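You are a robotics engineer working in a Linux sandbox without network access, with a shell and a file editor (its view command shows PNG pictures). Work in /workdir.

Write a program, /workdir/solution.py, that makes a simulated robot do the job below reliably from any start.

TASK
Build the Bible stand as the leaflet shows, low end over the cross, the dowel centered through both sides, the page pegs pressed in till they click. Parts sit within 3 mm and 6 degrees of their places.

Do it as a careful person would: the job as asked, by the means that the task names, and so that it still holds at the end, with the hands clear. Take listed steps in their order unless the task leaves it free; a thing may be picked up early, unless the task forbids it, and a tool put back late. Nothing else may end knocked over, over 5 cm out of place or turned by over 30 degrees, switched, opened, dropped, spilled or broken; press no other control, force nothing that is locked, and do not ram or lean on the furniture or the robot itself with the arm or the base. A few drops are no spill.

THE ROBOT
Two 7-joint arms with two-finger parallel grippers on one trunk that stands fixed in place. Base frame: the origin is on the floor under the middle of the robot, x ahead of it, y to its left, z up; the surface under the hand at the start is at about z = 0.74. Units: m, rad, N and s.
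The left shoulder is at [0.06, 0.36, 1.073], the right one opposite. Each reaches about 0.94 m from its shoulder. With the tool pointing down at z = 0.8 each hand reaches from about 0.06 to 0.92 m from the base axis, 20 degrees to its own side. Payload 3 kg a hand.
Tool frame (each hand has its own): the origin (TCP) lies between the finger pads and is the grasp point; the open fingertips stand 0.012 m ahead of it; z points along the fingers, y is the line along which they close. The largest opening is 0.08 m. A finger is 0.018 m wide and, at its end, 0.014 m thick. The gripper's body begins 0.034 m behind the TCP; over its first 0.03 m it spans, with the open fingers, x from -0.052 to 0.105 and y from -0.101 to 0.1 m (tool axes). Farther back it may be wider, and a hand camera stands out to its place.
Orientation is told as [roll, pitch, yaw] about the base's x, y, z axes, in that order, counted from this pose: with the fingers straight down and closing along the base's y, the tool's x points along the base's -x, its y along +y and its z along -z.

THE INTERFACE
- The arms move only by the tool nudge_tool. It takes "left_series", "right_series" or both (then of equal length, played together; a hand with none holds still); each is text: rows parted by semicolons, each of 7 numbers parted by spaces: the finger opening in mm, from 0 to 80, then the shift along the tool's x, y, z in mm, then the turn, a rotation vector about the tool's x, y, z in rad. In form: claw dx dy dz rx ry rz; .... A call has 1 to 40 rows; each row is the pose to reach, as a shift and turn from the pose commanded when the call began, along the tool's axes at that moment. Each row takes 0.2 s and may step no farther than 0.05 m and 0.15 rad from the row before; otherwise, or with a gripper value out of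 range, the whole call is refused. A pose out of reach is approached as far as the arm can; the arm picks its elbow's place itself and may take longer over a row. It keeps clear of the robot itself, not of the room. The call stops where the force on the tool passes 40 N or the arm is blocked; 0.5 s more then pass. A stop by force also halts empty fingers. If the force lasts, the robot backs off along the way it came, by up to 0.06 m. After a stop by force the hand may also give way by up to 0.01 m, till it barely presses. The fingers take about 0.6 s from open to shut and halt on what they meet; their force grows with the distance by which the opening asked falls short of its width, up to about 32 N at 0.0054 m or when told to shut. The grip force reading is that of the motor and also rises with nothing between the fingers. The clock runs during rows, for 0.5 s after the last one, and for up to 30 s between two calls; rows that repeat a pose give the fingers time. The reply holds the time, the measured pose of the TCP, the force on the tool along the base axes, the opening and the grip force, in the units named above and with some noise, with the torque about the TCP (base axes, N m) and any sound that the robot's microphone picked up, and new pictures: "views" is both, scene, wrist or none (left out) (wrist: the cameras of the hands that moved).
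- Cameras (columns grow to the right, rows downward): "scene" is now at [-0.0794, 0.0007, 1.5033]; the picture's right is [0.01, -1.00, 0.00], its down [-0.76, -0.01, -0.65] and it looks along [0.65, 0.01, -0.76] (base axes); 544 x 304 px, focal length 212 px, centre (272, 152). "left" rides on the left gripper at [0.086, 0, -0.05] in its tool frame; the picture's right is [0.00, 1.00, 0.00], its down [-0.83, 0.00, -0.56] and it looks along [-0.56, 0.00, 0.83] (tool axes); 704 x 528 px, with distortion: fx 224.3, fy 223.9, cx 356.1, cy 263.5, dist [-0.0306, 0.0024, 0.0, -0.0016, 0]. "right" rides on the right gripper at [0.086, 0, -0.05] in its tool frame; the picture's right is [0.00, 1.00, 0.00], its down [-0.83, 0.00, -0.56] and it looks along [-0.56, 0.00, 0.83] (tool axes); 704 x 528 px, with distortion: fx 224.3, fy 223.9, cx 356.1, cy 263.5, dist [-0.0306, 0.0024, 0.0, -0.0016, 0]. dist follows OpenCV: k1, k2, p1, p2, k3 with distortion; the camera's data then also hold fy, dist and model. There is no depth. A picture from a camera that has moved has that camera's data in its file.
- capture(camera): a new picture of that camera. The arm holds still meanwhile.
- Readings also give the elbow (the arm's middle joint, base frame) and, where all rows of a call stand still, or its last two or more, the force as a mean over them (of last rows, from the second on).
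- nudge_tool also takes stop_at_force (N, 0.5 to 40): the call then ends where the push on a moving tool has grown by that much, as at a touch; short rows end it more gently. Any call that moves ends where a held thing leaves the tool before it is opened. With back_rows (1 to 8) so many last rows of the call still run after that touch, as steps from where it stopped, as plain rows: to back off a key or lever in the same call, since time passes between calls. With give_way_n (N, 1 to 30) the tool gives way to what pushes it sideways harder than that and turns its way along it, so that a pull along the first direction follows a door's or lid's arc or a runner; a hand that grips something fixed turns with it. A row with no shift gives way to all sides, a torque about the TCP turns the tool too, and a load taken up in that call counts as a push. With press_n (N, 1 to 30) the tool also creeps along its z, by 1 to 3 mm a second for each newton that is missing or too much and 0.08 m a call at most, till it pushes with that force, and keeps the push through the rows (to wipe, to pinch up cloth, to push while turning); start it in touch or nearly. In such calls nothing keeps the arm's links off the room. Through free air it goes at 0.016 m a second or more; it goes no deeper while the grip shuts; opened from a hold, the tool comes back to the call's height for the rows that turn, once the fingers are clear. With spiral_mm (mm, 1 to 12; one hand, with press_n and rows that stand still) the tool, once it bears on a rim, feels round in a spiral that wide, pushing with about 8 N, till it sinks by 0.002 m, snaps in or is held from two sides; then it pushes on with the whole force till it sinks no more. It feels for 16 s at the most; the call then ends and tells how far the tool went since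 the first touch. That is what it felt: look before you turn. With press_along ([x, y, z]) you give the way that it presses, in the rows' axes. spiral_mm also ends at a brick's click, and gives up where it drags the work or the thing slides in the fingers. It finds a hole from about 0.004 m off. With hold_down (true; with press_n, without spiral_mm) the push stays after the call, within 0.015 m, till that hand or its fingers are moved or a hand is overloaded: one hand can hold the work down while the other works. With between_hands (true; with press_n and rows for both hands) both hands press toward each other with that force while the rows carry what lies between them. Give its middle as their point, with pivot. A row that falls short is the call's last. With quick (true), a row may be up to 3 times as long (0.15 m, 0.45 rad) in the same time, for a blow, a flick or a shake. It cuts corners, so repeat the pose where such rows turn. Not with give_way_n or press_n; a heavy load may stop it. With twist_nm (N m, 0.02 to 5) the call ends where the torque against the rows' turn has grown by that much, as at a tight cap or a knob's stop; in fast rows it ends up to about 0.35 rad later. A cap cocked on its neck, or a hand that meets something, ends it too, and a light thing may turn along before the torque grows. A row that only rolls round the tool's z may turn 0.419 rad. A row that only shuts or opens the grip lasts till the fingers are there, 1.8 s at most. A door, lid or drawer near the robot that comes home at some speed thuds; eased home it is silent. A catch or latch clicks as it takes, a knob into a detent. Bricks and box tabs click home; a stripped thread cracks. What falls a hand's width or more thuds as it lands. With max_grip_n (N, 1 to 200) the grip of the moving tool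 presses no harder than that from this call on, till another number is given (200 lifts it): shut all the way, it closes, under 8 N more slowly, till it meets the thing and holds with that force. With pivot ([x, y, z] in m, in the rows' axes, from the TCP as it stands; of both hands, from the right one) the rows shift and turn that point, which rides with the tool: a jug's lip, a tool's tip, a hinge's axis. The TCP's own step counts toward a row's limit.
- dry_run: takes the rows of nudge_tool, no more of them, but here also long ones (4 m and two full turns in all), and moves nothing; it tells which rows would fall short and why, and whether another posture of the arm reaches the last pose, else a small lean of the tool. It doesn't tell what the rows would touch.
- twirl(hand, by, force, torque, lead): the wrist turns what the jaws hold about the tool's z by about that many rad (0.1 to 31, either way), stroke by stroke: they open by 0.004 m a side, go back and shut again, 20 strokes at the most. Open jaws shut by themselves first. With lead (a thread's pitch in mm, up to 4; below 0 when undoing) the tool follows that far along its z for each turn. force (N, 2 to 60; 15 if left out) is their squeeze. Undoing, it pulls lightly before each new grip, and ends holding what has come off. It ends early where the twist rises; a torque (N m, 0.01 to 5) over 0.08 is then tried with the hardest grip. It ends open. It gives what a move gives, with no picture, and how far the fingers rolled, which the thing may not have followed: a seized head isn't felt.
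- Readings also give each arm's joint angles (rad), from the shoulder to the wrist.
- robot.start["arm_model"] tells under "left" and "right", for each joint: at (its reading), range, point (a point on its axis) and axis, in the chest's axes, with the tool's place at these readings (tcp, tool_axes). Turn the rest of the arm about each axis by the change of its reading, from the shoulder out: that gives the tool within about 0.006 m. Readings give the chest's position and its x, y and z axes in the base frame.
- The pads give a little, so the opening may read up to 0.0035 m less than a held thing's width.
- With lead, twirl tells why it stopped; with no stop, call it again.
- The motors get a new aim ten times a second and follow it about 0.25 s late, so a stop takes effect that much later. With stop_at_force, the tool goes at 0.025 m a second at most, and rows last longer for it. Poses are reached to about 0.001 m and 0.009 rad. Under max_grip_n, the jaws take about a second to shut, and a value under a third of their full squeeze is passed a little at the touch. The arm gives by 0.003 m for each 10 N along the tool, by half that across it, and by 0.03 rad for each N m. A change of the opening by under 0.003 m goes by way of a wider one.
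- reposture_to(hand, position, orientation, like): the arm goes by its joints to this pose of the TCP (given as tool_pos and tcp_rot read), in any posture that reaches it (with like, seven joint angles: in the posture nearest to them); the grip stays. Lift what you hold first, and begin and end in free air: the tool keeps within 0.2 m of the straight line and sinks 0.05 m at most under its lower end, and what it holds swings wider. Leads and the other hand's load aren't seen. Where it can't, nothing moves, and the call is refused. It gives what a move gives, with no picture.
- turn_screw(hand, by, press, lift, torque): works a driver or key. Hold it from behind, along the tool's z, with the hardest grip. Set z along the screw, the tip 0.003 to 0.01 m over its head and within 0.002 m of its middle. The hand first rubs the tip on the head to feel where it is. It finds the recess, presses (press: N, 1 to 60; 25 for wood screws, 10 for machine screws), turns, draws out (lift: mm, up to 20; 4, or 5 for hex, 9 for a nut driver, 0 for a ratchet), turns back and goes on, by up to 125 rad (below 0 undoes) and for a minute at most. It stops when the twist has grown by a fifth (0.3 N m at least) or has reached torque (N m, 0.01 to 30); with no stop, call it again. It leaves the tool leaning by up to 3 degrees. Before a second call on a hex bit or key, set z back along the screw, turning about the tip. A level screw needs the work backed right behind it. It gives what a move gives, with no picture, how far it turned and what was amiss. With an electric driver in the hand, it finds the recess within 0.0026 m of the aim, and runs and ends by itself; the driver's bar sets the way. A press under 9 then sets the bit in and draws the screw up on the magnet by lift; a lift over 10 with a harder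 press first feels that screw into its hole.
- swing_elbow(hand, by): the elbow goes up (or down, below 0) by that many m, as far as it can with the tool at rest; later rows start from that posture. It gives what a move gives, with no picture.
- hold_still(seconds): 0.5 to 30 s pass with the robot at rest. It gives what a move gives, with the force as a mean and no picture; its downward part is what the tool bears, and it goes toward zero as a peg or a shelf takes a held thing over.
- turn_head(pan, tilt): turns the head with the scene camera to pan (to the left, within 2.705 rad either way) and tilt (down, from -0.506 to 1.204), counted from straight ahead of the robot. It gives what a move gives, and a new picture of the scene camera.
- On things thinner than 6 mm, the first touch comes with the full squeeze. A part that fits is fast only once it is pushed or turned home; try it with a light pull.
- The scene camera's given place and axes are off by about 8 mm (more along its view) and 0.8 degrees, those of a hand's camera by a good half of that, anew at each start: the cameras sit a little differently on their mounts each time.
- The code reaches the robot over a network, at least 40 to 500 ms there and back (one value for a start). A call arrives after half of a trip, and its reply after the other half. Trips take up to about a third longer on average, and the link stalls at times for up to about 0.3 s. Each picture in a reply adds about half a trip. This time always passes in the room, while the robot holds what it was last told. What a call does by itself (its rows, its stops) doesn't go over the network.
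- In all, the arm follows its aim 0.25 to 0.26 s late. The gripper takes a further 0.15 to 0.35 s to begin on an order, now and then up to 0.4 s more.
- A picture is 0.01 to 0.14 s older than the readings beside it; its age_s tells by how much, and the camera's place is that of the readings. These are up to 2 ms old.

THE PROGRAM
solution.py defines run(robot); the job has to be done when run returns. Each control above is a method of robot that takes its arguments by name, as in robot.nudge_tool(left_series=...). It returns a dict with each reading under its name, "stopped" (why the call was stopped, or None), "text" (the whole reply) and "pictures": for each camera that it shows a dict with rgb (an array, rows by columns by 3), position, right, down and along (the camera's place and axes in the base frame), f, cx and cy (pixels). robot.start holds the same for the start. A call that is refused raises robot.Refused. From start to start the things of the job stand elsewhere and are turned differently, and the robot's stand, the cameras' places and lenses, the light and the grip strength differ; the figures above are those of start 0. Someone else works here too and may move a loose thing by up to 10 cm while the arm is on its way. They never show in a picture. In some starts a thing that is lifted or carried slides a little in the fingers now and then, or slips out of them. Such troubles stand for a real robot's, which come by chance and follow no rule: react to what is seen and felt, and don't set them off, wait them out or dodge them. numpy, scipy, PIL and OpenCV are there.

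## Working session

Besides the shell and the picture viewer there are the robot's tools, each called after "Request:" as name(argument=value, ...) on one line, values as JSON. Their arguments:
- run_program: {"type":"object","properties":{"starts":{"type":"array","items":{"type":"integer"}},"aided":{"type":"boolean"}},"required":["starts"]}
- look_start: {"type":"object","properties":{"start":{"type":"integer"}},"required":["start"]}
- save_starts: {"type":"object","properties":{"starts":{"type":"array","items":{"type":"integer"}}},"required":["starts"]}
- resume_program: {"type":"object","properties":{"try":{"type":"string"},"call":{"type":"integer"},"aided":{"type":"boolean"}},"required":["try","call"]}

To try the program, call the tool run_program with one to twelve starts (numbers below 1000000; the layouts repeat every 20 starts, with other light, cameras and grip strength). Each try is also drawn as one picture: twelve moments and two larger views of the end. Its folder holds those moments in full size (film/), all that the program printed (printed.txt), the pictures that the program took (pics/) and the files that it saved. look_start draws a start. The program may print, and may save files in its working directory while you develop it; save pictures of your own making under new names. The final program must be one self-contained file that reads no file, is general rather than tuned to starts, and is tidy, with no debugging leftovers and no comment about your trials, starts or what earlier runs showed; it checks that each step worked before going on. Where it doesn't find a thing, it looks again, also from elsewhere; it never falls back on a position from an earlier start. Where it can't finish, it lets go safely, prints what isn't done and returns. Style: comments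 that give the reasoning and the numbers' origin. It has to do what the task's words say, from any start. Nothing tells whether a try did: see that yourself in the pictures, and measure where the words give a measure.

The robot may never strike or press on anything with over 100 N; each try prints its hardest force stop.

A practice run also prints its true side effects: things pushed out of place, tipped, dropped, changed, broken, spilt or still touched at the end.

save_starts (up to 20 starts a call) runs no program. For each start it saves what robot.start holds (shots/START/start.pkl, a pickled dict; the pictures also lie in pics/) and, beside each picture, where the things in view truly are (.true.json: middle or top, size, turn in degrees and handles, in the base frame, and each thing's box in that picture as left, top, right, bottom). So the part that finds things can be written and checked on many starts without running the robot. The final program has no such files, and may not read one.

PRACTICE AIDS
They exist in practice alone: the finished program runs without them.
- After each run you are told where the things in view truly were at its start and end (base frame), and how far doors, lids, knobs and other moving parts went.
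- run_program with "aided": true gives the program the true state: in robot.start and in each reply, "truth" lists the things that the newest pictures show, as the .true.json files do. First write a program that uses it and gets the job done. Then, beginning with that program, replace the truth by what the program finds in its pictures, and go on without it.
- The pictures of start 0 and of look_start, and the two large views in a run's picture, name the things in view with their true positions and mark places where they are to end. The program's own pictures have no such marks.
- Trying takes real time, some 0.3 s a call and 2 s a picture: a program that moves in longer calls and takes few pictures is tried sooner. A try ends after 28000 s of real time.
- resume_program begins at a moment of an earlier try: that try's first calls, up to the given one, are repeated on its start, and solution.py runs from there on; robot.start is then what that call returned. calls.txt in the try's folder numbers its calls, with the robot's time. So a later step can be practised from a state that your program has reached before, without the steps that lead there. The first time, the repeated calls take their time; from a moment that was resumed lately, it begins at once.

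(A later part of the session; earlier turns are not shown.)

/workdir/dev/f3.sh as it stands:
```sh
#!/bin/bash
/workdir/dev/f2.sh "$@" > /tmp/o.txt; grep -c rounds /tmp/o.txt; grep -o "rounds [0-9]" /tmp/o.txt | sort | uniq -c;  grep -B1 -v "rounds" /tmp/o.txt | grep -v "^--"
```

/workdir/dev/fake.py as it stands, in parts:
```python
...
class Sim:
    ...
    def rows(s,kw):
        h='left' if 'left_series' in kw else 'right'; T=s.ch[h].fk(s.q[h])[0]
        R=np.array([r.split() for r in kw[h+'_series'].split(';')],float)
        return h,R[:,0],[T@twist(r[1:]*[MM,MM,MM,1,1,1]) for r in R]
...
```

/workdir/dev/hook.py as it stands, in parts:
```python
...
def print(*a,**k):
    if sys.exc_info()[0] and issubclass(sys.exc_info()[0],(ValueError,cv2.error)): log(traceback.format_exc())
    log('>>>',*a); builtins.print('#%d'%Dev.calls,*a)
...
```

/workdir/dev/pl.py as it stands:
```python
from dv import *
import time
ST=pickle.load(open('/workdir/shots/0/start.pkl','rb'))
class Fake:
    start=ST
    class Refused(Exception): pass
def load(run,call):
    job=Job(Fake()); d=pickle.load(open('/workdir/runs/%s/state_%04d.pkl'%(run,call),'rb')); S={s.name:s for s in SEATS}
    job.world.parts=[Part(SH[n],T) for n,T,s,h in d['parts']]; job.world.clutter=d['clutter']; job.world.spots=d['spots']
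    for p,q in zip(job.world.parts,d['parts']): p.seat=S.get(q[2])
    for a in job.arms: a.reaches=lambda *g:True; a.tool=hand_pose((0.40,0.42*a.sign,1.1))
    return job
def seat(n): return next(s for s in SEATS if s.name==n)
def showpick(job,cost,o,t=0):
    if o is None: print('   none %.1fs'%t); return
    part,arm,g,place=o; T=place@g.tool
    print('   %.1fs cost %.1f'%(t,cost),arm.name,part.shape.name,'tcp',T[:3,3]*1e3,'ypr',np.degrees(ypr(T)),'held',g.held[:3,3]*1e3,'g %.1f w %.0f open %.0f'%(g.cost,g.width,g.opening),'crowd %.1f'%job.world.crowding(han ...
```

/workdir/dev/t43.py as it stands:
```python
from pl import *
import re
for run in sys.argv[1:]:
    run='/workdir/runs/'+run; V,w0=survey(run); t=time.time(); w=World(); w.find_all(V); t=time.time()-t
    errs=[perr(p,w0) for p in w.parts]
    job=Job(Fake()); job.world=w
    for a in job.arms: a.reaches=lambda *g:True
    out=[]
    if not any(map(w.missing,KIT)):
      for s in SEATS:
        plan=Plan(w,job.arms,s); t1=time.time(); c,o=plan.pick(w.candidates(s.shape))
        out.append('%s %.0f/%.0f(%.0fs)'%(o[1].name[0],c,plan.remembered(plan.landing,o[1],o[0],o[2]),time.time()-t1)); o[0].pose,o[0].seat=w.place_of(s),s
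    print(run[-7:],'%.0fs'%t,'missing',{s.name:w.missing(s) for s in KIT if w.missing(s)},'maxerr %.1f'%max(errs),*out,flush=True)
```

```bash
cd /workdir/dev; cat f2.sh; ls ../runs/026_start75 | grep -v -E "^(v_|state_)"; timeout 300 python t43.py 025_start56 026_start63; timeout 250 ./f3.sh 0 7 14
```

```text
#!/bin/bash
# f2.sh names from to
cd /workdir/dev; export OMP_NUM_THREADS=1 OPENBLAS_NUM_THREADS=1; m=$(( ($2+$3)/2 ))
(timeout 560 python3 fake.py $1 $2 $m > /tmp/f1.txt 2>&1 &  timeout 560 python3 fake.py $1 $m $3 > /tmp/f2.txt 2>&1; wait); cat /tmp/f1.txt /tmp/f2.txt | cut -c1-170
calls.txt
film
film.png
log.txt
pics
printed.txt
solution.py
start56 23s missing {} maxerr 258.0 l 6/1(0s) r 2/1(0s) r 3/1(0s) l 2/1(1s) l 1/1(1s) l 22/1(2s) l 1/1(0s) r 0/0(0s) r 2/1(0s)
start63 19s missing {} maxerr 0.1 r 4/1(0s) r 2/1(0s) r 3/1(0s) l 13/1(3s) l 7/3(1s) l 24/1(3s) l 2/2(1s) r 0/0(0s) r 0/0(0s)
0
Traceback (most recent call last):
  File "/workdir/dev/fake.py", line 143, in <module>
    rng=np.random.default_rng(i); s=seat(names[i%len(names)].replace('_',' ')); run,call=F[rng.integers(len(F))]
                                    ~~~~^^^^^^^^^^^^^^^^^^^^^^^^^^^^^^^^^^^^^^
  File "/workdir/dev/pl.py", line 13, in seat
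    def seat(n): return next(s for s in SEATS if s.name==n)
                        ~~~~^^^^^^^^^^^^^^^^^^^^^^^^^^^^^^^
StopIteration
Traceback (most recent call last):
  File "/workdir/dev/fake.py", line 143, in <module>
    rng=np.random.default_rng(i); s=seat(names[i%len(names)].replace('_',' ')); run,call=F[rng.integers(len(F))]
                                    ~~~~^^^^^^^^^^^^^^^^^^^^^^^^^^^^^^^^^^^^^^
  File "/workdir/dev/pl.py", line 13, in seat
    def seat(n): return next(s for s in SEATS if s.name==n)
                        ~~~~^^^^^^^^^^^^^^^^^^^^^^^^^^^^^^^
StopIteration
```

```bash
cd /workdir/dev; sed -n 136,150p fake.py | cut -c1-200; timeout 570 ./f3.sh low_rail,left_side,right_peg,ledge,dowel 0 30
```

```text
            ax=2 if part.shape.turned else 1; v=part.pose[:3,ax]; t=unit(v*[1,1,0]) if ax==2 else Z*np.sign(v[2]+1e-9); c=part.middle()
            part.pose=shift(*c)@pose(axes=Rotation.align_vectors([t],[v])[0].as_matrix())@shift(*-c)@part.pose
        part.pose=shift(z=TABLE-part.points()[:,2].min())@part.pose
Job.put_down=put_down
if __name__=='__main__':
    names=sys.argv[1].split(','); F=firsts()
    for i in range(int(sys.argv[2]),int(sys.argv[3])):
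        rng=np.random.default_rng(i); s=seat(names[i%len(names)].replace('_',' ')); run,call=F[rng.integers(len(F))]
        job=scene(run,call,SEATS.index(s)); part=job.world.loose(s.shape)[0]
        if not drop(job,part,rng): continue
        at=part.middle(); t=time.time(); k=attempt(job,s,part); r=job.robot
        print('%3d %-11s %-11s at %s rounds %d dry %d rep %d short %d low %.3f far %.2f %.0fs'%(i,run,s.name,(at[:2]*1e3).round(),k,r.dry,r.rep,r.short,r.low,r.far,time.time()-t),flush=True)
        if k==0 or any(l[0]=='!' and 'drawn' not in l for l in job.trace) or r.short or r.low<0.06 or len(sys.argv)>4:
            for l in job.trace+r.notes[:4]: print('        ',l)
30
     26 rounds 1
      4 rounds 2
  9 019_start19 dowel       at [468.  67.] rounds 2 dry 13 rep 1 short 0 low 0.144 far 0.63 64s
         r [468.  66. 753.] [102.  -6.  -1.] [ 0.5  0.6  0.2  2.1 -0.2  0.4 -0.9]
         !the dowel cannot be set in as it is held
           laid at [ 480. -180.  742.] from -3 mm
         r [ 399. -182.  753.] [ 2. -6. -0.] [ 0.1  0.3  0.2  2.7 -1.   0.1  1.3]
 16 021_start20 left side   at [ 400. -136.] rounds 2 dry 36 rep 4 short 3 low 0.154 far 0.68 9s
         r [ 570. -193.  825.] [ 14. -31.   0.] [ 1.1  0.6 -1.   2.5 -1.  -0.5  1.2]
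         !the side cannot be set in as it is held
           laid at [ 570. -240.  807.] from -3 mm
         l [ 496. -247.  753.] [34.  0.  0.] [ 0.6  1.1  0.5  1.2 -0.5  1.   1.8]
         r [587.  -8. 931.] [ 5. 13. 23.] [0.2 0.4 0.3 1.8 0.4 1.  0.2]
         r [343. -89. 752.] [-68.  -0.   0.] [ 0.6  0.3  0.1  2.7 -0.2  0.2  2.1]
         l [587.   1. 931.] [ -5.  13. -23.] [0.2 0.4 0.3 1.8 0.4 1.  0.2]
         right joint at its end [ 0.95  0.14 -1.08  2.26 -2.43 -0.58  2.08]
         right joint at its end [ 1.41  0.13 -1.58  2.33 -2.43 -0.58  2.08]
         right joint at its end [ 1.81  0.14 -2.03  2.39 -2.43 -0.58  2.08]
 27 019_start10 right peg   at [ 650. -170.] rounds 2 dry 12 rep 3 short 0 low 0.107 far 0.71 9s
         r [ 667. -136.  769.] [ 89. -30.  -2.] [ 0.2  0.7  0.1  1.9  0.9  0.6 -2. ]
         r [ 648. -166.  752.] [82. -0. -1.] [ 0.2  0.7  0.1  1.9 -0.2  0.5 -1. ]
         !the peg cannot be set in as it is held
           laid at [ 630. -300.  743.] from -3 mm
         r [ 623. -295.  755.] [142.  45.  -1.] [-0.   0.6  0.2  2.2 -1.9  0.7 -0.6]
```

Request:
run_program(starts=[100,101,102,103,104,105,106,107,108,109,110,111], aided=false)

```text
start 100: the program ran to its end; ended at 955 s after 458 calls; force stops 0; side effects: none; picture: runs/028_start100/film.png
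truly, at the start (base frame, m): stand plinth middle [0.636, -0.007, 0.751], turned -89.0 degrees; sloped stand side middle [0.553, -0.158, 0.815], turned -76.0 degrees; sloped stand side middle [0.562, -0.195, 0.815], turned -76.0 degrees; notched rail middle [0.602, 0.19, 0.76], turned -1.0 degrees; notched rail middle [0.603, 0.224, 0.76], turned -1.0 degrees; notched rail middle [0.603, 0.258, 0.76], turned -1.0 degrees; book ledge middle [0.604, 0.292, 0.772], turned -1.0 degrees; long dowel middle [0.497, 0.074, 0.757], turned -89.0 degrees; page peg middle [0.437, 0.0, 0.757], turned -53.0 degrees; page peg middle [0.442, 0.129, 0.757], turned 55.0 degrees; rail holder middle [0.603, 0.241, 0.746], turned -1.0 degrees; dowel rest middle [0.498, 0.017, 0.748], turned -89.0 degrees; side holder middle [0.558, -0.177, 0.748], turned 14.0 degrees; blue highlighter barrel middle [0.681, -0.383, 0.783], turned -87.0 degrees; purple highlighter barrel middle [0.623, -0.383, 0.783], turned -84.0 degrees; bible stand leaflet middle [0.84, 0.063, 0.873], turned -88.0 degrees
truly, at the end (base frame, m): stand plinth middle [0.636, -0.007, 0.751], turned -89.0 degrees; sloped stand side middle [0.635, 0.058, 0.818], turned -89.0 degrees; sloped stand side middle [0.637, -0.072, 0.818], turned -89.0 degrees; notched rail middle [0.618, -0.007, 0.815], turned -89.0 degrees; notched rail middle [0.656, -0.007, 0.838], turned -89.0 degrees; notched rail middle [0.694, -0.007, 0.861], turned -89.0 degrees; book ledge middle [0.578, -0.007, 0.803], turned -89.0 degrees; long dowel middle [0.672, -0.007, 0.795], turned -89.0 degrees; page peg middle [0.579, -0.047, 0.838], turned -61.0 degrees; page peg middle [0.578, 0.033, 0.838], turned 58.0 degrees; green highlighter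 barrel middle [0.507, -0.383, 0.783], turned -99.0 degrees; blue ink cartridge middle [0.512, -0.495, 0.782], turned -90.0 degrees; purple ink cartridge middle [0.512, -0.537, 0.782], turned -90.0 degrees; orange highlighter barrel middle [0.565, -0.383, 0.783], turned -78.0 degrees; orange ink cartridge middle [0.512, -0.579, 0.782], turned -90.0 degrees; cartridge holder middle [0.512, -0.558, 0.753], turned -90.0 degrees
The stand is built.

start 101: the program ran to its end; ended at 837 s after 435 calls; force stops 0; side effects: none; picture: runs/028_start101/film.png
truly, at the start (base frame, m): stand plinth middle [0.581, 0.0, 0.751], turned -89.0 degrees; sloped stand side middle [0.545, -0.14, 0.815], turned -87.0 degrees; sloped stand side middle [0.547, -0.178, 0.815], turned -87.0 degrees; notched rail middle [0.513, 0.195, 0.76], turned -3.0 degrees; notched rail middle [0.515, 0.229, 0.76], turned -3.0 degrees; notched rail middle [0.517, 0.263, 0.76], turned -3.0 degrees; book ledge middle [0.519, 0.297, 0.772], turned -3.0 degrees; long dowel middle [0.395, 0.07, 0.757], turned -86.0 degrees; page peg middle [0.524, -0.236, 0.757], turned 67.0 degrees; page peg middle [0.416, -0.236, 0.757], turned 43.0 degrees; blue highlighter barrel middle [0.631, -0.383, 0.783], turned -87.0 degrees; purple highlighter barrel middle [0.573, -0.383, 0.783], turned -84.0 degrees; side holder middle [0.546, -0.159, 0.748], turned 3.0 degrees; orange highlighter barrel middle [0.515, -0.383, 0.783], turned -78.0 degrees; green highlighter barrel middle [0.457, -0.383, 0.783], turned -99.0 degrees; rail holder middle [0.516, 0.246, 0.746], turned -3.0 degrees
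truly, at the end (base frame, m): stand plinth middle [0.581, 0.001, 0.751], turned -89.0 degrees; sloped stand side middle [0.579, 0.066, 0.818], turned -89.0 degrees; sloped stand side middle [0.583, -0.064, 0.818], turned -89.0 degrees; notched rail middle [0.563, 0.001, 0.815], turned -89.0 degrees; notched rail middle [0.601, 0.001, 0.838], turned -89.0 degrees; notched rail middle [0.639, 0.003, 0.861], turned -89.0 degrees; book ledge middle [0.523, 0.0, 0.803], turned -89.0 degrees; long dowel middle [0.617, 0.002, 0.795], turned -89.0 degrees; page peg middle [0.524, -0.04, 0.838], turned 62.0 degrees; page peg middle [0.522, 0.04, 0.838], turned 40.0 degrees; green highlighter barrel middle [0.457, -0.383, 0.783], turned -99.0 degrees; blue ink cartridge middle [0.462, -0.495, 0.782], turned -90.0 degrees; orange highlighter barrel middle [0.515, -0.383, 0.783], turned -78.0 degrees; purple ink cartridge middle [0.462, -0.537, 0.782], turned -90.0 degrees; orange ink cartridge middle [0.462, -0.579, 0.782], turned -90.0 degrees; purple highlighter barrel middle [0.573, -0.383, 0.783], turned -84.0 degrees
truly, parts that move: light switch rocker turns from -7 (shut) to 7 (open) degrees: 7 at the start, 7 to 7 on the way, 7 at the end
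The stand is built.

start 102: the program ran to its end; ended at 928 s after 420 calls; force stops 0; side effects: none; picture: runs/028_start102/film.png
truly, at the start (base frame, m): stand plinth middle [0.505, -0.033, 0.751], turned -89.0 degrees; sloped stand side middle [0.551, -0.23, 0.815], turned -117.0 degrees; sloped stand side middle [0.534, -0.264, 0.815], turned -117.0 degrees; notched rail middle [0.523, 0.147, 0.76], turned -1.0 degrees; notched rail middle [0.524, 0.181, 0.76], turned -1.0 degrees; notched rail middle [0.524, 0.215, 0.76], turned -1.0 degrees; book ledge middle [0.525, 0.249, 0.772], turned -1.0 degrees; long dowel middle [0.383, 0.098, 0.757], turned -90.0 degrees; page peg middle [0.355, -0.16, 0.757], turned 89.0 degrees; page peg middle [0.331, 0.037, 0.757], turned 85.0 degrees; blue highlighter barrel middle [0.581, -0.433, 0.783], turned -87.0 degrees; purple highlighter barrel middle [0.523, -0.433, 0.783], turned -84.0 degrees; side holder middle [0.542, -0.247, 0.748], turned -27.0 degrees; orange highlighter barrel middle [0.465, -0.433, 0.783], turned -78.0 degrees; rail holder middle [0.524, 0.198, 0.746], turned -1.0 degrees; green highlighter barrel middle [0.407, -0.433, 0.783], turned -99.0 degrees
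truly, at the end (base frame, m): stand plinth middle [0.505, -0.033, 0.751], turned -89.0 degrees; sloped stand side middle [0.504, 0.032, 0.818], turned -89.0 degrees; sloped stand side middle [0.505, -0.098, 0.818], turned -89.0 degrees; notched rail middle [0.487, -0.033, 0.815], turned -89.0 degrees; notched rail middle [0.525, -0.033, 0.838], turned -89.0 degrees; notched rail middle [0.562, -0.032, 0.861], turned -89.0 degrees; book ledge middle [0.447, -0.033, 0.803], turned -89.0 degrees; long dowel middle [0.54, -0.032, 0.795], turned -89.0 degrees; page peg middle [0.446, 0.007, 0.838], turned 88.0 degrees; page peg middle [0.447, -0.073, 0.838], turned 87.0 degrees; green highlighter barrel middle [0.407, -0.433, 0.783], turned -99.0 degrees; orange highlighter barrel middle [0.465, -0.433, 0.783], turned -78.0 degrees; blue ink cartridge middle [0.412, -0.545, 0.782], turned -90.0 degrees; purple highlighter barrel middle [0.523, -0.433, 0.783], turned -84.0 degrees; purple ink cartridge middle [0.412, -0.587, 0.782], turned -90.0 degrees; blue highlighter barrel middle [0.581, -0.433, 0.783], turned -87.0 degrees
truly, parts that move: light switch rocker turns from -7 (shut) to 7 (open) degrees: 7 at the start, 7 to 7 on the way, 7 at the end; door lever turns from 0 (shut) to 40 (open) degrees: -0 at the start, -0 to -0 on the way, -0 at the end
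The stand is built.

start 103: the program ran to its end; ended at 971 s after 445 calls; force stops 0; side effects: none; picture: runs/028_start103/film.png
truly, at the start (base frame, m): stand plinth middle [0.568, -0.067, 0.751], turned -86.0 degrees; sloped stand side middle [0.596, -0.233, 0.815], turned -104.0 degrees; sloped stand side middle [0.587, -0.27, 0.815], turned -104.0 degrees; notched rail middle [0.562, 0.082, 0.76], turned 2.0 degrees; notched rail middle [0.561, 0.116, 0.76], turned 2.0 degrees; notched rail middle [0.56, 0.15, 0.76], turned 2.0 degrees; book ledge middle [0.558, 0.184, 0.772], turned 2.0 degrees; long dowel middle [0.408, 0.002, 0.757], turned -97.0 degrees; page peg middle [0.478, -0.213, 0.757], turned -165.0 degrees; page peg middle [0.421, -0.295, 0.757], turned 121.0 degrees; rail holder middle [0.56, 0.133, 0.746], turned 2.0 degrees; side holder middle [0.591, -0.252, 0.748], turned -14.0 degrees; blue highlighter barrel middle [0.631, -0.483, 0.783], turned -87.0 degrees; purple highlighter barrel middle [0.573, -0.483, 0.783], turned -84.0 degrees; orange highlighter barrel middle [0.515, -0.483, 0.783], turned -78.0 degrees; bible stand leaflet middle [0.79, -0.05, 0.873], turned -92.0 degrees
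truly, at the end (base frame, m): stand plinth middle [0.569, -0.066, 0.751], turned -86.0 degrees; sloped stand side middle [0.564, -0.001, 0.818], turned -86.0 degrees; sloped stand side middle [0.574, -0.131, 0.818], turned -86.0 degrees; notched rail middle [0.551, -0.067, 0.815], turned -86.0 degrees; notched rail middle [0.589, -0.064, 0.838], turned -86.0 degrees; notched rail middle [0.627, -0.062, 0.861], turned -86.0 degrees; book ledge middle [0.511, -0.071, 0.803], turned -86.0 degrees; long dowel middle [0.605, -0.063, 0.795], turned -86.0 degrees; page peg middle [0.514, -0.111, 0.838], turned -156.0 degrees; page peg middle [0.508, -0.031, 0.838], turned 118.0 degrees; green highlighter barrel middle [0.457, -0.483, 0.783], turned -99.0 degrees; orange highlighter barrel middle [0.515, -0.483, 0.783], turned -78.0 degrees; blue ink cartridge middle [0.462, -0.595, 0.782], turned -90.0 degrees; purple highlighter barrel middle [0.573, -0.483, 0.783], turned -84.0 degrees; purple ink cartridge middle [0.462, -0.637, 0.782], turned -90.0 degrees; blue highlighter barrel middle [0.631, -0.483, 0.783], turned -87.0 degrees
truly, parts that move: light switch rocker turns from -7 (shut) to 7 (open) degrees: 7 at the start, 7 to 7 on the way, 7 at the end
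The stand is built.

start 104: the program ran to its end; ended at 794 s after 450 calls; force stops 0; side effects: none; picture: runs/028_start104/film.png
truly, at the start (base frame, m): stand plinth middle [0.59, 0.079, 0.751], turned -87.0 degrees; sloped stand side middle [0.539, -0.125, 0.815], turned -86.0 degrees; sloped stand side middle [0.542, -0.163, 0.815], turned -86.0 degrees; notched rail middle [0.497, 0.257, 0.76], turned 1.0 degrees; notched rail middle [0.497, 0.291, 0.76], turned 1.0 degrees; notched rail middle [0.496, 0.325, 0.76], turned 1.0 degrees; book ledge middle [0.496, 0.359, 0.772], turned 1.0 degrees; long dowel middle [0.413, 0.052, 0.757], turned -86.0 degrees; page peg middle [0.525, -0.077, 0.757], turned 31.0 degrees; page peg middle [0.478, 0.074, 0.757], turned -167.0 degrees; rail holder middle [0.496, 0.308, 0.746], turned 1.0 degrees; blue highlighter barrel middle [0.631, -0.333, 0.783], turned -87.0 degrees; purple highlighter barrel middle [0.573, -0.333, 0.783], turned -84.0 degrees; side holder middle [0.541, -0.144, 0.748], turned 4.0 degrees; orange highlighter barrel middle [0.515, -0.333, 0.783], turned -78.0 degrees; green highlighter barrel middle [0.457, -0.333, 0.783], turned -99.0 degrees
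truly, at the end (base frame, m): stand plinth middle [0.589, 0.08, 0.751], turned -86.0 degrees; sloped stand side middle [0.586, 0.145, 0.818], turned -86.0 degrees; sloped stand side middle [0.594, 0.016, 0.818], turned -87.0 degrees; notched rail middle [0.572, 0.079, 0.815], turned -86.0 degrees; notched rail middle [0.61, 0.081, 0.838], turned -87.0 degrees; notched rail middle [0.648, 0.084, 0.861], turned -87.0 degrees; book ledge middle [0.532, 0.077, 0.803], turned -86.0 degrees; long dowel middle [0.625, 0.083, 0.795], turned -86.0 degrees; page peg middle [0.53, 0.117, 0.838], turned 25.0 degrees; page peg middle [0.534, 0.038, 0.838], turned 173.0 degrees; blue ink cartridge middle [0.462, -0.445, 0.782], turned -90.0 degrees; purple ink cartridge middle [0.462, -0.487, 0.782], turned -90.0 degrees; green highlighter barrel middle [0.457, -0.333, 0.783], turned -99.0 degrees; orange ink cartridge middle [0.462, -0.529, 0.782], turned -90.0 degrees; orange highlighter barrel middle [0.515, -0.333, 0.783], turned -78.0 degrees; green ink cartridge middle [0.462, -0.571, 0.782], turned -90.0 degrees
truly, parts that move: light switch rocker turns from -7 (shut) to 7 (open) degrees: 7 at the start, 7 to 7 on the way, 7 at the end
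The stand is built.

start 105: the program ran to its end; ended at 899 s after 542 calls; force stops 0; side effects: none; picture: runs/028_start105/film.png
truly, at the start (base frame, m): stand plinth middle [0.471, -0.061, 0.751], turned -100.0 degrees; sloped stand side middle [0.477, -0.256, 0.815], turned -117.0 degrees; sloped stand side middle [0.459, -0.29, 0.815], turned -117.0 degrees; notched rail middle [0.461, 0.091, 0.76], turned -5.0 degrees; notched rail middle [0.463, 0.125, 0.76], turned -5.0 degrees; notched rail middle [0.466, 0.158, 0.76], turned -5.0 degrees; book ledge middle [0.469, 0.192, 0.772], turned -5.0 degrees; long dowel middle [0.307, -0.047, 0.757], turned -95.0 degrees; page peg middle [0.35, -0.332, 0.757], turned -60.0 degrees; page peg middle [0.38, -0.219, 0.757], turned -110.0 degrees; rail holder middle [0.465, 0.142, 0.746], turned -5.0 degrees; side holder middle [0.468, -0.273, 0.748], turned -27.0 degrees; bible stand leaflet middle [0.692, -0.069, 0.873], turned -90.0 degrees; purple highlighter barrel middle [0.473, -0.483, 0.783], turned -84.0 degrees; blue highlighter barrel middle [0.531, -0.483, 0.783], turned -87.0 degrees; orange highlighter barrel middle [0.415, -0.483, 0.783], turned -78.0 degrees
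truly, at the end (base frame, m): stand plinth middle [0.471, -0.059, 0.751], turned -100.0 degrees; sloped stand side middle [0.482, 0.006, 0.818], turned -100.0 degrees; sloped stand side middle [0.461, -0.123, 0.818], turned -100.0 degrees; notched rail middle [0.454, -0.055, 0.815], turned -99.0 degrees; notched rail middle [0.491, -0.061, 0.838], turned -99.0 degrees; notched rail middle [0.528, -0.069, 0.861], turned -99.0 degrees; book ledge middle [0.414, -0.048, 0.803], turned -99.0 degrees; long dowel middle [0.507, -0.064, 0.795], turned -99.0 degrees; page peg middle [0.421, -0.009, 0.838], turned -78.0 degrees; page peg middle [0.408, -0.088, 0.838], turned -113.0 degrees; orange highlighter barrel middle [0.415, -0.483, 0.783], turned -78.0 degrees; green highlighter barrel middle [0.357, -0.483, 0.783], turned -99.0 degrees; purple highlighter barrel middle [0.473, -0.483, 0.783], turned -84.0 degrees; blue highlighter barrel middle [0.531, -0.483, 0.783], turned -87.0 degrees; blue ink cartridge middle [0.362, -0.595, 0.782], turned -90.0 degrees; purple ink cartridge middle [0.362, -0.637, 0.782], turned -90.0 degrees
At the left peg: the peg cannot be set in as it is held.
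The stand is built.

start 106: the program ran to its end; ended at 766 s after 425 calls; force stops 0; side effects: none; picture: runs/028_start106/film.png
truly, at the start (base frame, m): stand plinth middle [0.527, -0.063, 0.751], turned -83.0 degrees; sloped stand side middle [0.57, -0.267, 0.815], turned -86.0 degrees; sloped stand side middle [0.572, -0.305, 0.815], turned -86.0 degrees; notched rail middle [0.51, 0.099, 0.76], turned -7.0 degrees; notched rail middle [0.514, 0.132, 0.76], turned -7.0 degrees; notched rail middle [0.518, 0.166, 0.76], turned -7.0 degrees; book ledge middle [0.522, 0.2, 0.772], turned -7.0 degrees; long dowel middle [0.357, -0.1, 0.757], turned -78.0 degrees; page peg middle [0.371, 0.103, 0.757], turned -106.0 degrees; page peg middle [0.599, -0.21, 0.757], turned 151.0 degrees; rail holder middle [0.516, 0.149, 0.746], turned -7.0 degrees; dowel rest middle [0.369, -0.156, 0.748], turned -78.0 degrees; side holder middle [0.571, -0.286, 0.748], turned 4.0 degrees; bible stand leaflet middle [0.739, -0.014, 0.873], turned -89.0 degrees; orange highlighter barrel middle [0.465, -0.483, 0.783], turned -78.0 degrees; green highlighter barrel middle [0.407, -0.483, 0.783], turned -99.0 degrees
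truly, at the end (base frame, m): stand plinth middle [0.527, -0.062, 0.751], turned -83.0 degrees; sloped stand side middle [0.52, 0.002, 0.818], turned -83.0 degrees; sloped stand side middle [0.535, -0.127, 0.818], turned -83.0 degrees; notched rail middle [0.51, -0.064, 0.815], turned -83.0 degrees; notched rail middle [0.547, -0.06, 0.838], turned -83.0 degrees; notched rail middle [0.585, -0.056, 0.861], turned -83.0 degrees; book ledge middle [0.47, -0.07, 0.803], turned -83.0 degrees; long dowel middle [0.563, -0.058, 0.795], turned -83.0 degrees; page peg middle [0.465, -0.03, 0.838], turned -111.0 degrees; page peg middle [0.475, -0.109, 0.838], turned 95.0 degrees; green highlighter barrel middle [0.407, -0.483, 0.783], turned -99.0 degrees; orange highlighter barrel middle [0.465, -0.483, 0.783], turned -78.0 degrees; purple highlighter barrel middle [0.523, -0.483, 0.783], turned -84.0 degrees; blue ink cartridge middle [0.412, -0.595, 0.782], turned -90.0 degrees; blue highlighter barrel middle [0.581, -0.483, 0.783], turned -87.0 degrees; purple ink cartridge middle [0.412, -0.637, 0.782], turned -90.0 degrees
truly, parts that move: light switch rocker turns from -7 (shut) to 7 (open) degrees: 7 at the start, 7 to 7 on the way, 7 at the end; door lever turns from 0 (shut) to 40 (open) degrees: -0 at the start, -0 to -0 on the way, -0 at the end
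The stand is built.

start 107: the program ran to its end; ended at 884 s after 452 calls; force stops 0; side effects: none; picture: runs/028_start107/film.png
truly, at the start (base frame, m): stand plinth middle [0.564, -0.092, 0.751], turned -93.0 degrees; sloped stand side middle [0.444, -0.255, 0.815], turned -78.0 degrees; sloped stand side middle [0.452, -0.292, 0.815], turned -78.0 degrees; notched rail middle [0.516, 0.102, 0.76], turned -5.0 degrees; notched rail middle [0.519, 0.136, 0.76], turned -5.0 degrees; notched rail middle [0.522, 0.17, 0.76], turned -5.0 degrees; book ledge middle [0.525, 0.204, 0.772], turned -5.0 degrees; long dowel middle [0.437, -0.021, 0.757], turned -92.0 degrees; page peg middle [0.39, 0.047, 0.757], turned -94.0 degrees; page peg middle [0.558, -0.236, 0.757], turned 134.0 degrees; side holder middle [0.448, -0.274, 0.748], turned 12.0 degrees; bible stand leaflet middle [0.762, -0.142, 0.873], turned -90.0 degrees; purple highlighter barrel middle [0.573, -0.483, 0.783], turned -84.0 degrees; rail holder middle [0.521, 0.153, 0.746], turned -5.0 degrees; orange highlighter barrel middle [0.515, -0.483, 0.783], turned -78.0 degrees; blue highlighter barrel middle [0.631, -0.483, 0.783], turned -87.0 degrees
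truly, at the end (base frame, m): stand plinth middle [0.564, -0.092, 0.751], turned -93.0 degrees; sloped stand side middle [0.567, -0.027, 0.818], turned -92.0 degrees; sloped stand side middle [0.561, -0.157, 0.818], turned -92.0 degrees; notched rail middle [0.547, -0.091, 0.815], turned -93.0 degrees; notched rail middle [0.584, -0.093, 0.838], turned -93.0 degrees; notched rail middle [0.622, -0.094, 0.861], turned -93.0 degrees; book ledge middle [0.506, -0.09, 0.803], turned -93.0 degrees; long dowel middle [0.6, -0.094, 0.795], turned -93.0 degrees; page peg middle [0.508, -0.05, 0.838], turned -95.0 degrees; page peg middle [0.505, -0.13, 0.838], turned 96.0 degrees; green highlighter barrel middle [0.457, -0.483, 0.783], turned -99.0 degrees; orange highlighter barrel middle [0.515, -0.483, 0.783], turned -78.0 degrees; blue ink cartridge middle [0.462, -0.595, 0.782], turned -90.0 degrees; purple highlighter barrel middle [0.573, -0.483, 0.783], turned -84.0 degrees; side holder middle [0.448, -0.274, 0.748], turned 12.0 degrees; purple ink cartridge middle [0.462, -0.637, 0.782], turned -90.0 degrees
truly, parts that move: light switch rocker turns from -7 (shut) to 7 (open) degrees: 7 at the start, 7 to 7 on the way, 7 at the end
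The stand is built.

start 108: the program ran to its end; ended at 843 s after 441 calls; force stops 0; side effects: none; picture: runs/028_start108/film.png
truly, at the start (base frame, m): stand plinth middle [0.565, -0.057, 0.751], turned -99.0 degrees; sloped stand side middle [0.542, -0.221, 0.815], turned -107.0 degrees; sloped stand side middle [0.531, -0.257, 0.815], turned -107.0 degrees; notched rail middle [0.542, 0.086, 0.76], turned 0.0 degrees; notched rail middle [0.513, 0.228, 0.755], turned 176.0 degrees; notched rail middle [0.542, 0.154, 0.76], turned 0.0 degrees; book ledge middle [0.542, 0.188, 0.772], turned 0.0 degrees; long dowel middle [0.404, -0.019, 0.757], turned -91.0 degrees; page peg middle [0.396, -0.262, 0.757], turned 90.0 degrees; page peg middle [0.642, -0.336, 0.757], turned 149.0 degrees; side holder middle [0.536, -0.239, 0.748], turned -17.0 degrees; dowel rest middle [0.403, -0.076, 0.748], turned -91.0 degrees; orange highlighter barrel middle [0.515, -0.483, 0.783], turned -78.0 degrees; door lever middle [0.922, 0.411, 1.021], turned to -0.0 degrees (shut 0.0, open 40.0); green highlighter barrel middle [0.457, -0.483, 0.783], turned -99.0 degrees; purple highlighter barrel middle [0.573, -0.483, 0.783], turned -84.0 degrees
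truly, at the end (base frame, m): stand plinth middle [0.566, -0.057, 0.751], turned -99.0 degrees; sloped stand side middle [0.576, 0.007, 0.818], turned -99.0 degrees; sloped stand side middle [0.556, -0.122, 0.818], turned -99.0 degrees; notched rail middle [0.548, -0.055, 0.815], turned -99.0 degrees; notched rail middle [0.623, -0.067, 0.861], turned 81.0 degrees; notched rail middle [0.586, -0.06, 0.838], turned -99.0 degrees; book ledge middle [0.508, -0.049, 0.803], turned -99.0 degrees; long dowel middle [0.601, -0.063, 0.795], turned -99.0 degrees; page peg middle [0.502, -0.089, 0.838], turned 86.0 degrees; page peg middle [0.514, -0.01, 0.838], turned 148.0 degrees; green highlighter barrel middle [0.457, -0.483, 0.783], turned -99.0 degrees; orange highlighter barrel middle [0.515, -0.483, 0.783], turned -78.0 degrees; blue ink cartridge middle [0.462, -0.595, 0.782], turned -90.0 degrees; purple highlighter barrel middle [0.573, -0.483, 0.783], turned -84.0 degrees; purple ink cartridge middle [0.462, -0.637, 0.782], turned -90.0 degrees; blue highlighter barrel middle [0.631, -0.483, 0.783], turned -87.0 degrees
truly, parts that move: door lever turns from 0 (shut) to 40 (open) degrees: -0 at the start, -0 to -0 on the way, -0 at the end
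The stand is built.

start 109: the program ran to its end; ended at 775 s after 437 calls; force stops 0; side effects: none; picture: runs/028_start109/film.png
truly, at the start (base frame, m): stand plinth middle [0.516, -0.009, 0.751], turned -94.0 degrees; sloped stand side middle [0.497, -0.168, 0.815], turned -95.0 degrees; sloped stand side middle [0.493, -0.206, 0.815], turned -95.0 degrees; notched rail middle [0.536, 0.203, 0.76], turned -5.0 degrees; notched rail middle [0.539, 0.237, 0.76], turned -5.0 degrees; notched rail middle [0.542, 0.271, 0.76], turned -5.0 degrees; book ledge middle [0.545, 0.305, 0.772], turned -5.0 degrees; long dowel middle [0.387, 0.072, 0.757], turned -90.0 degrees; page peg middle [0.558, 0.149, 0.757], turned 50.0 degrees; page peg middle [0.333, 0.147, 0.757], turned -125.0 degrees; rail holder middle [0.54, 0.254, 0.746], turned -5.0 degrees; bible stand leaflet middle [0.716, -0.074, 0.873], turned -89.0 degrees; light switch rocker middle [0.833, 0.1, 1.193], turned to 7.0 degrees (shut -7.0, open 7.0); dowel rest middle [0.387, 0.015, 0.748], turned -90.0 degrees; side holder middle [0.495, -0.187, 0.748], turned -5.0 degrees; blue highlighter barrel middle [0.581, -0.383, 0.783], turned -87.0 degrees
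truly, at the end (base frame, m): stand plinth middle [0.515, -0.007, 0.751], turned -94.0 degrees; sloped stand side middle [0.519, 0.058, 0.818], turned -93.0 degrees; sloped stand side middle [0.512, -0.072, 0.818], turned -93.0 degrees; notched rail middle [0.497, -0.006, 0.815], turned -93.0 degrees; notched rail middle [0.535, -0.008, 0.838], turned -93.0 degrees; notched rail middle [0.573, -0.01, 0.861], turned -93.0 degrees; book ledge middle [0.458, -0.004, 0.803], turned -93.0 degrees; long dowel middle [0.552, -0.009, 0.795], turned -93.0 degrees; page peg middle [0.455, -0.044, 0.838], turned 104.0 degrees; page peg middle [0.46, 0.036, 0.838], turned -120.0 degrees; green highlighter barrel middle [0.407, -0.383, 0.783], turned -99.0 degrees; blue ink cartridge middle [0.412, -0.495, 0.782], turned -90.0 degrees; orange highlighter barrel middle [0.465, -0.383, 0.783], turned -78.0 degrees; purple ink cartridge middle [0.412, -0.537, 0.782], turned -90.0 degrees; purple highlighter barrel middle [0.523, -0.383, 0.783], turned -84.0 degrees; orange ink cartridge middle [0.412, -0.579, 0.782], turned -90.0 degrees
truly, parts that move: light switch rocker turns from -7 (shut) to 7 (open) degrees: 7 at the start, 7 to 7 on the way, 7 at the end
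The stand is built.

start 110: the program ran to its end; ended at 862 s after 449 calls; force stops 0; side effects: none; picture: runs/028_start110/film.png
truly, at the start (base frame, m): stand plinth middle [0.633, -0.007, 0.751], turned -87.0 degrees; sloped stand side middle [0.617, -0.209, 0.815], turned -74.0 degrees; sloped stand side middle [0.628, -0.245, 0.815], turned -74.0 degrees; notched rail middle [0.614, 0.137, 0.76], turned 6.0 degrees; notched rail middle [0.611, 0.17, 0.76], turned 6.0 degrees; notched rail middle [0.607, 0.204, 0.76], turned 6.0 degrees; book ledge middle [0.604, 0.238, 0.772], turned 6.0 degrees; long dowel middle [0.483, -0.037, 0.757], turned -94.0 degrees; page peg middle [0.558, -0.135, 0.757], turned -136.0 degrees; page peg middle [0.667, -0.135, 0.757], turned -98.0 degrees; rail holder middle [0.609, 0.187, 0.746], turned 6.0 degrees; side holder middle [0.622, -0.227, 0.748], turned 16.0 degrees; dowel rest middle [0.48, -0.095, 0.748], turned -94.0 degrees; orange highlighter barrel middle [0.565, -0.433, 0.783], turned -78.0 degrees; purple highlighter barrel middle [0.623, -0.433, 0.783], turned -84.0 degrees; green highlighter barrel middle [0.507, -0.433, 0.783], turned -99.0 degrees
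truly, at the end (base frame, m): stand plinth middle [0.633, -0.006, 0.751], turned -87.0 degrees; sloped stand side middle [0.63, 0.059, 0.818], turned -87.0 degrees; sloped stand side middle [0.637, -0.071, 0.818], turned -87.0 degrees; notched rail middle [0.615, -0.007, 0.815], turned -87.0 degrees; notched rail middle [0.653, -0.005, 0.838], turned -87.0 degrees; notched rail middle [0.691, -0.003, 0.861], turned -87.0 degrees; book ledge middle [0.575, -0.009, 0.803], turned -87.0 degrees; long dowel middle [0.669, -0.004, 0.795], turned -87.0 degrees; page peg middle [0.573, 0.031, 0.838], turned -33.0 degrees; page peg middle [0.578, -0.049, 0.838], turned -163.0 degrees; green highlighter barrel middle [0.507, -0.433, 0.783], turned -99.0 degrees; blue ink cartridge middle [0.512, -0.545, 0.782], turned -90.0 degrees; orange highlighter barrel middle [0.565, -0.433, 0.783], turned -78.0 degrees; purple ink cartridge middle [0.512, -0.587, 0.782], turned -90.0 degrees; purple highlighter barrel middle [0.623, -0.433, 0.783], turned -84.0 degrees; orange ink cartridge middle [0.512, -0.629, 0.782], turned -90.0 degrees
truly, parts that move: light switch rocker turns from -7 (shut) to 7 (open) degrees: 7 at the start, 7 to 7 on the way, 7 at the end
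The stand is built.

start 111: the program ran to its end; ended at 904 s after 441 calls; force stops 0; side effects: none; picture: runs/028_start111/film.png
truly, at the start (base frame, m): stand plinth middle [0.62, -0.106, 0.751], turned -82.0 degrees; sloped stand side middle [0.625, -0.269, 0.815], turned -79.0 degrees; sloped stand side middle [0.632, -0.306, 0.815], turned -79.0 degrees; notched rail middle [0.608, 0.106, 0.76], turned -2.0 degrees; notched rail middle [0.609, 0.14, 0.76], turned -2.0 degrees; notched rail middle [0.61, 0.174, 0.76], turned -2.0 degrees; book ledge middle [0.612, 0.208, 0.772], turned -2.0 degrees; long dowel middle [0.479, -0.05, 0.757], turned -100.0 degrees; page peg middle [0.432, 0.104, 0.757], turned 43.0 degrees; page peg middle [0.5, -0.265, 0.757], turned -129.0 degrees; side holder middle [0.628, -0.287, 0.748], turned 11.0 degrees; orange highlighter barrel middle [0.565, -0.483, 0.783], turned -78.0 degrees; purple highlighter barrel middle [0.623, -0.483, 0.783], turned -84.0 degrees; green highlighter barrel middle [0.507, -0.483, 0.783], turned -99.0 degrees; blue highlighter barrel middle [0.681, -0.483, 0.783], turned -87.0 degrees; rail holder middle [0.61, 0.157, 0.746], turned -2.0 degrees
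truly, at the end (base frame, m): stand plinth middle [0.62, -0.106, 0.751], turned -82.0 degrees; sloped stand side middle [0.611, -0.041, 0.818], turned -82.0 degrees; sloped stand side middle [0.629, -0.17, 0.818], turned -82.0 degrees; notched rail middle [0.602, -0.108, 0.815], turned -82.0 degrees; notched rail middle [0.64, -0.103, 0.838], turned -82.0 degrees; notched rail middle [0.677, -0.097, 0.861], turned -82.0 degrees; book ledge middle [0.563, -0.114, 0.803], turned -82.0 degrees; long dowel middle [0.656, -0.1, 0.795], turned -82.0 degrees; page peg middle [0.557, -0.074, 0.838], turned 42.0 degrees; page peg middle [0.568, -0.153, 0.838], turned -127.0 degrees; green highlighter barrel middle [0.507, -0.483, 0.783], turned -99.0 degrees; orange highlighter barrel middle [0.565, -0.483, 0.783], turned -78.0 degrees; blue ink cartridge middle [0.512, -0.595, 0.782], turned -90.0 degrees; purple highlighter barrel middle [0.623, -0.483, 0.783], turned -84.0 degrees; purple ink cartridge middle [0.512, -0.637, 0.782], turned -90.0 degrees; orange ink cartridge middle [0.512, -0.679, 0.782], turned -90.0 degrees
truly, parts that move: light switch rocker turns from -7 (shut) to 7 (open) degrees: 7 at the start, 7 to 7 on the way, 7 at the end
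The stand is built.
```

```bash
cd /workdir/dev; cp ../solution.py /workdir/dev/final_v1.py; cat > meas.py <<'E'
import numpy as np,sys
from scipy.optimize import linear_sum_assignment as lsa
NOM={'s':[(0,65,818),(0,-65,818)],'r':[(-18,0,815),(20,0,838),(58,0,861)],'l':[(-58,0,803)],'d':[(36,0,795)],'p':[(-58,40,838),(-58,-40,838)]}
for line in sys.stdin:
    st,rest=line.split(':'); rows=[np.array(r.split(),float) for r in rest.split(';')]
    pl=rows[0]; a=np.radians(pl[3]+90); R=np.array([[np.cos(a),-np.sin(a),0],[np.sin(a),np.cos(a),0],[0,0,1]]); k=1; out=[]; ang=0
    for key,nom in NOM.items():
        got=np.array([r[:3] for r in rows[k:k+len(nom)]])
        if key!='p': ang=max(ang,*[abs((r[3]-pl[3]+(180 if key=='s' else 90))%(360 if key=='s' else 180)-(180 if key=='s' else 90)) for r in rows[k:k+len(nom)]])
        k+=len(nom); want=np.array(nom)@R.T+[pl[0],pl[1],0]; C=np.linalg.norm(got[:,None]-want,axis=2); out+=list(C[lsa(C)])
    print(st,' '.join('%.1f'%x for x in out),'worst %.1f mm, %.0f deg'%(max(out),ang))
E
python meas.py <<'E'
100: 636 -7 751 -89;635 58 818 -89;637 -72 818 -89;618 -7 815 -89;656 -7 838 -89;694 -7 861 -89;578 -7 803 -89;672 -7 795 -89;579 -47 838;578 33 838
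101: 581 1 751 -89;579 66 818 -89;583 -64 818 -89;563 1 815 -89;601 1 838 -89;639 3 861 -89;523 0 803 -89;617 2 795 -89;524 -40 838;522 40 838
102: 505 -33 751 -89;504 32 818 -89;505 -98 818 -89;487 -33 815 -89;525 -33 838 -89;562 -32 861 -89;447 -33 803 -89;540 -32 795 -89;446 7 838;447 -73 838
103: 569 -66 751 -86;564 -1 818 -86;574 -131 818 -86;551 -67 815 -86;589 -64 838 -86;627 -62 861 -86;511 -71 803 -86;605 -63 795 -86;514 -111 838;508 -31 838
104: 589 80 751 -86;586 145 818 -86;594 16 818 -87;572 79 815 -86;610 81 838 -87;648 84 861 -87;532 77 803 -86;625 83 795 -86;530 117 838;534 38 838
105: 471 -59 751 -100;482 6 818 -100;461 -123 818 -100;454 -55 815 -99;491 -61 838 -99;528 -69 861 -99;414 -48 803 -99;507 -64 795 -99;421 -9 838;408 -88 838
106: 527 -62 751 -83;520 2 818 -83;535 -127 818 -83;510 -64 815 -83;547 -60 838 -83;585 -56 861 -83;470 -70 803 -83;563 -58 795 -83;465 -30 838;475 -109 838
107: 564 -92 751 -93;567 -27 818 -92;561 -157 818 -92;547 -91 815 -93;584 -93 838 -93;622 -94 861 -93;506 -90 803 -93;600 -94 795 -93;508 -50 838;505 -130 838
108: 566 -57 751 -99;576 7 818 -99;556 -122 818 -99;548 -55 815 -99;623 -67 861 81;586 -60 838 -99;508 -49 803 -99;601 -63 795 -99;502 -89 838;514 -10 838
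109: 515 -7 751 -94;519 58 818 -93;512 -72 818 -93;497 -6 815 -93;535 -8 838 -93;573 -10 861 -93;458 -4 803 -93;552 -9 795 -93;455 -44 838;460 36 838
110: 633 -6 751 -87;630 59 818 -87;637 -71 818 -87;615 -7 815 -87;653 -5 838 -87;691 -3 861 -87;575 -9 803 -87;669 -4 795 -87;573 31 838;578 -49 838
111: 620 -106 751 -82;611 -41 818 -82;629 -170 818 -82;602 -108 815 -82;640 -103 838 -82;677 -97 861 -82;563 -114 803 -82;656 -100 795 -82;557 -74 838;568 -153 838
E
ls ../runs/028_start105 ../runs/028_start105/film; ls ../runs/028_start105/pics | wc -l; df -h /workdir | tail -1
```

```text
100 0.1 0.1 0.3 0.3 1.0 1.0 0.6 1.0 1.2 worst 1.2 mm, 0 deg
101 0.9 0.9 0.3 0.3 1.0 0.0 0.4 0.3 0.3 worst 1.0 mm, 0 deg
102 0.1 1.1 0.3 0.3 1.0 1.0 1.1 1.1 1.2 worst 1.2 mm, 0 deg
103 0.5 0.5 0.3 0.6 0.1 1.0 0.5 1.1 0.9 worst 1.1 mm, 0 deg
104 1.5 1.0 1.0 1.1 1.1 1.4 0.5 2.0 1.9 worst 2.0 mm, 1 deg
105 1.0 1.3 1.1 1.5 0.1 0.9 1.4 0.6 1.1 worst 1.5 mm, 1 deg
106 1.1 0.5 0.9 0.5 1.2 1.1 0.5 0.8 0.7 worst 1.2 mm, 0 deg
107 0.4 0.4 1.0 0.1 1.0 1.0 0.1 1.0 1.5 worst 1.5 mm, 1 deg
108 0.3 0.8 0.8 1.0 0.3 1.3 0.7 1.6 1.9 worst 1.9 mm, 0 deg
109 0.6 1.5 0.3 0.4 1.1 1.4 1.2 1.3 1.0 worst 1.5 mm, 1 deg
110 0.4 0.6 0.1 0.1 0.1 0.1 0.1 0.1 0.8 worst 0.8 mm, 0 deg
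111 0.6 0.4 0.5 0.3 1.0 0.4 1.0 0.5 0.7 worst 1.0 mm, 0 deg
../runs/028_start105:
calls.txt
film
film.png
pics
printed.txt
solution.py

../runs/028_start105/film:
00_0s.png
01_37s.png
02_82s.png
03_122s.png
04_157s.png
05_223s.png
06_284s.png
07_391s.png
08_484s.png
09_669s.png
10_794s.png
11_899s.png
286
/dev/vda        252G   13G   69G  16% /
```

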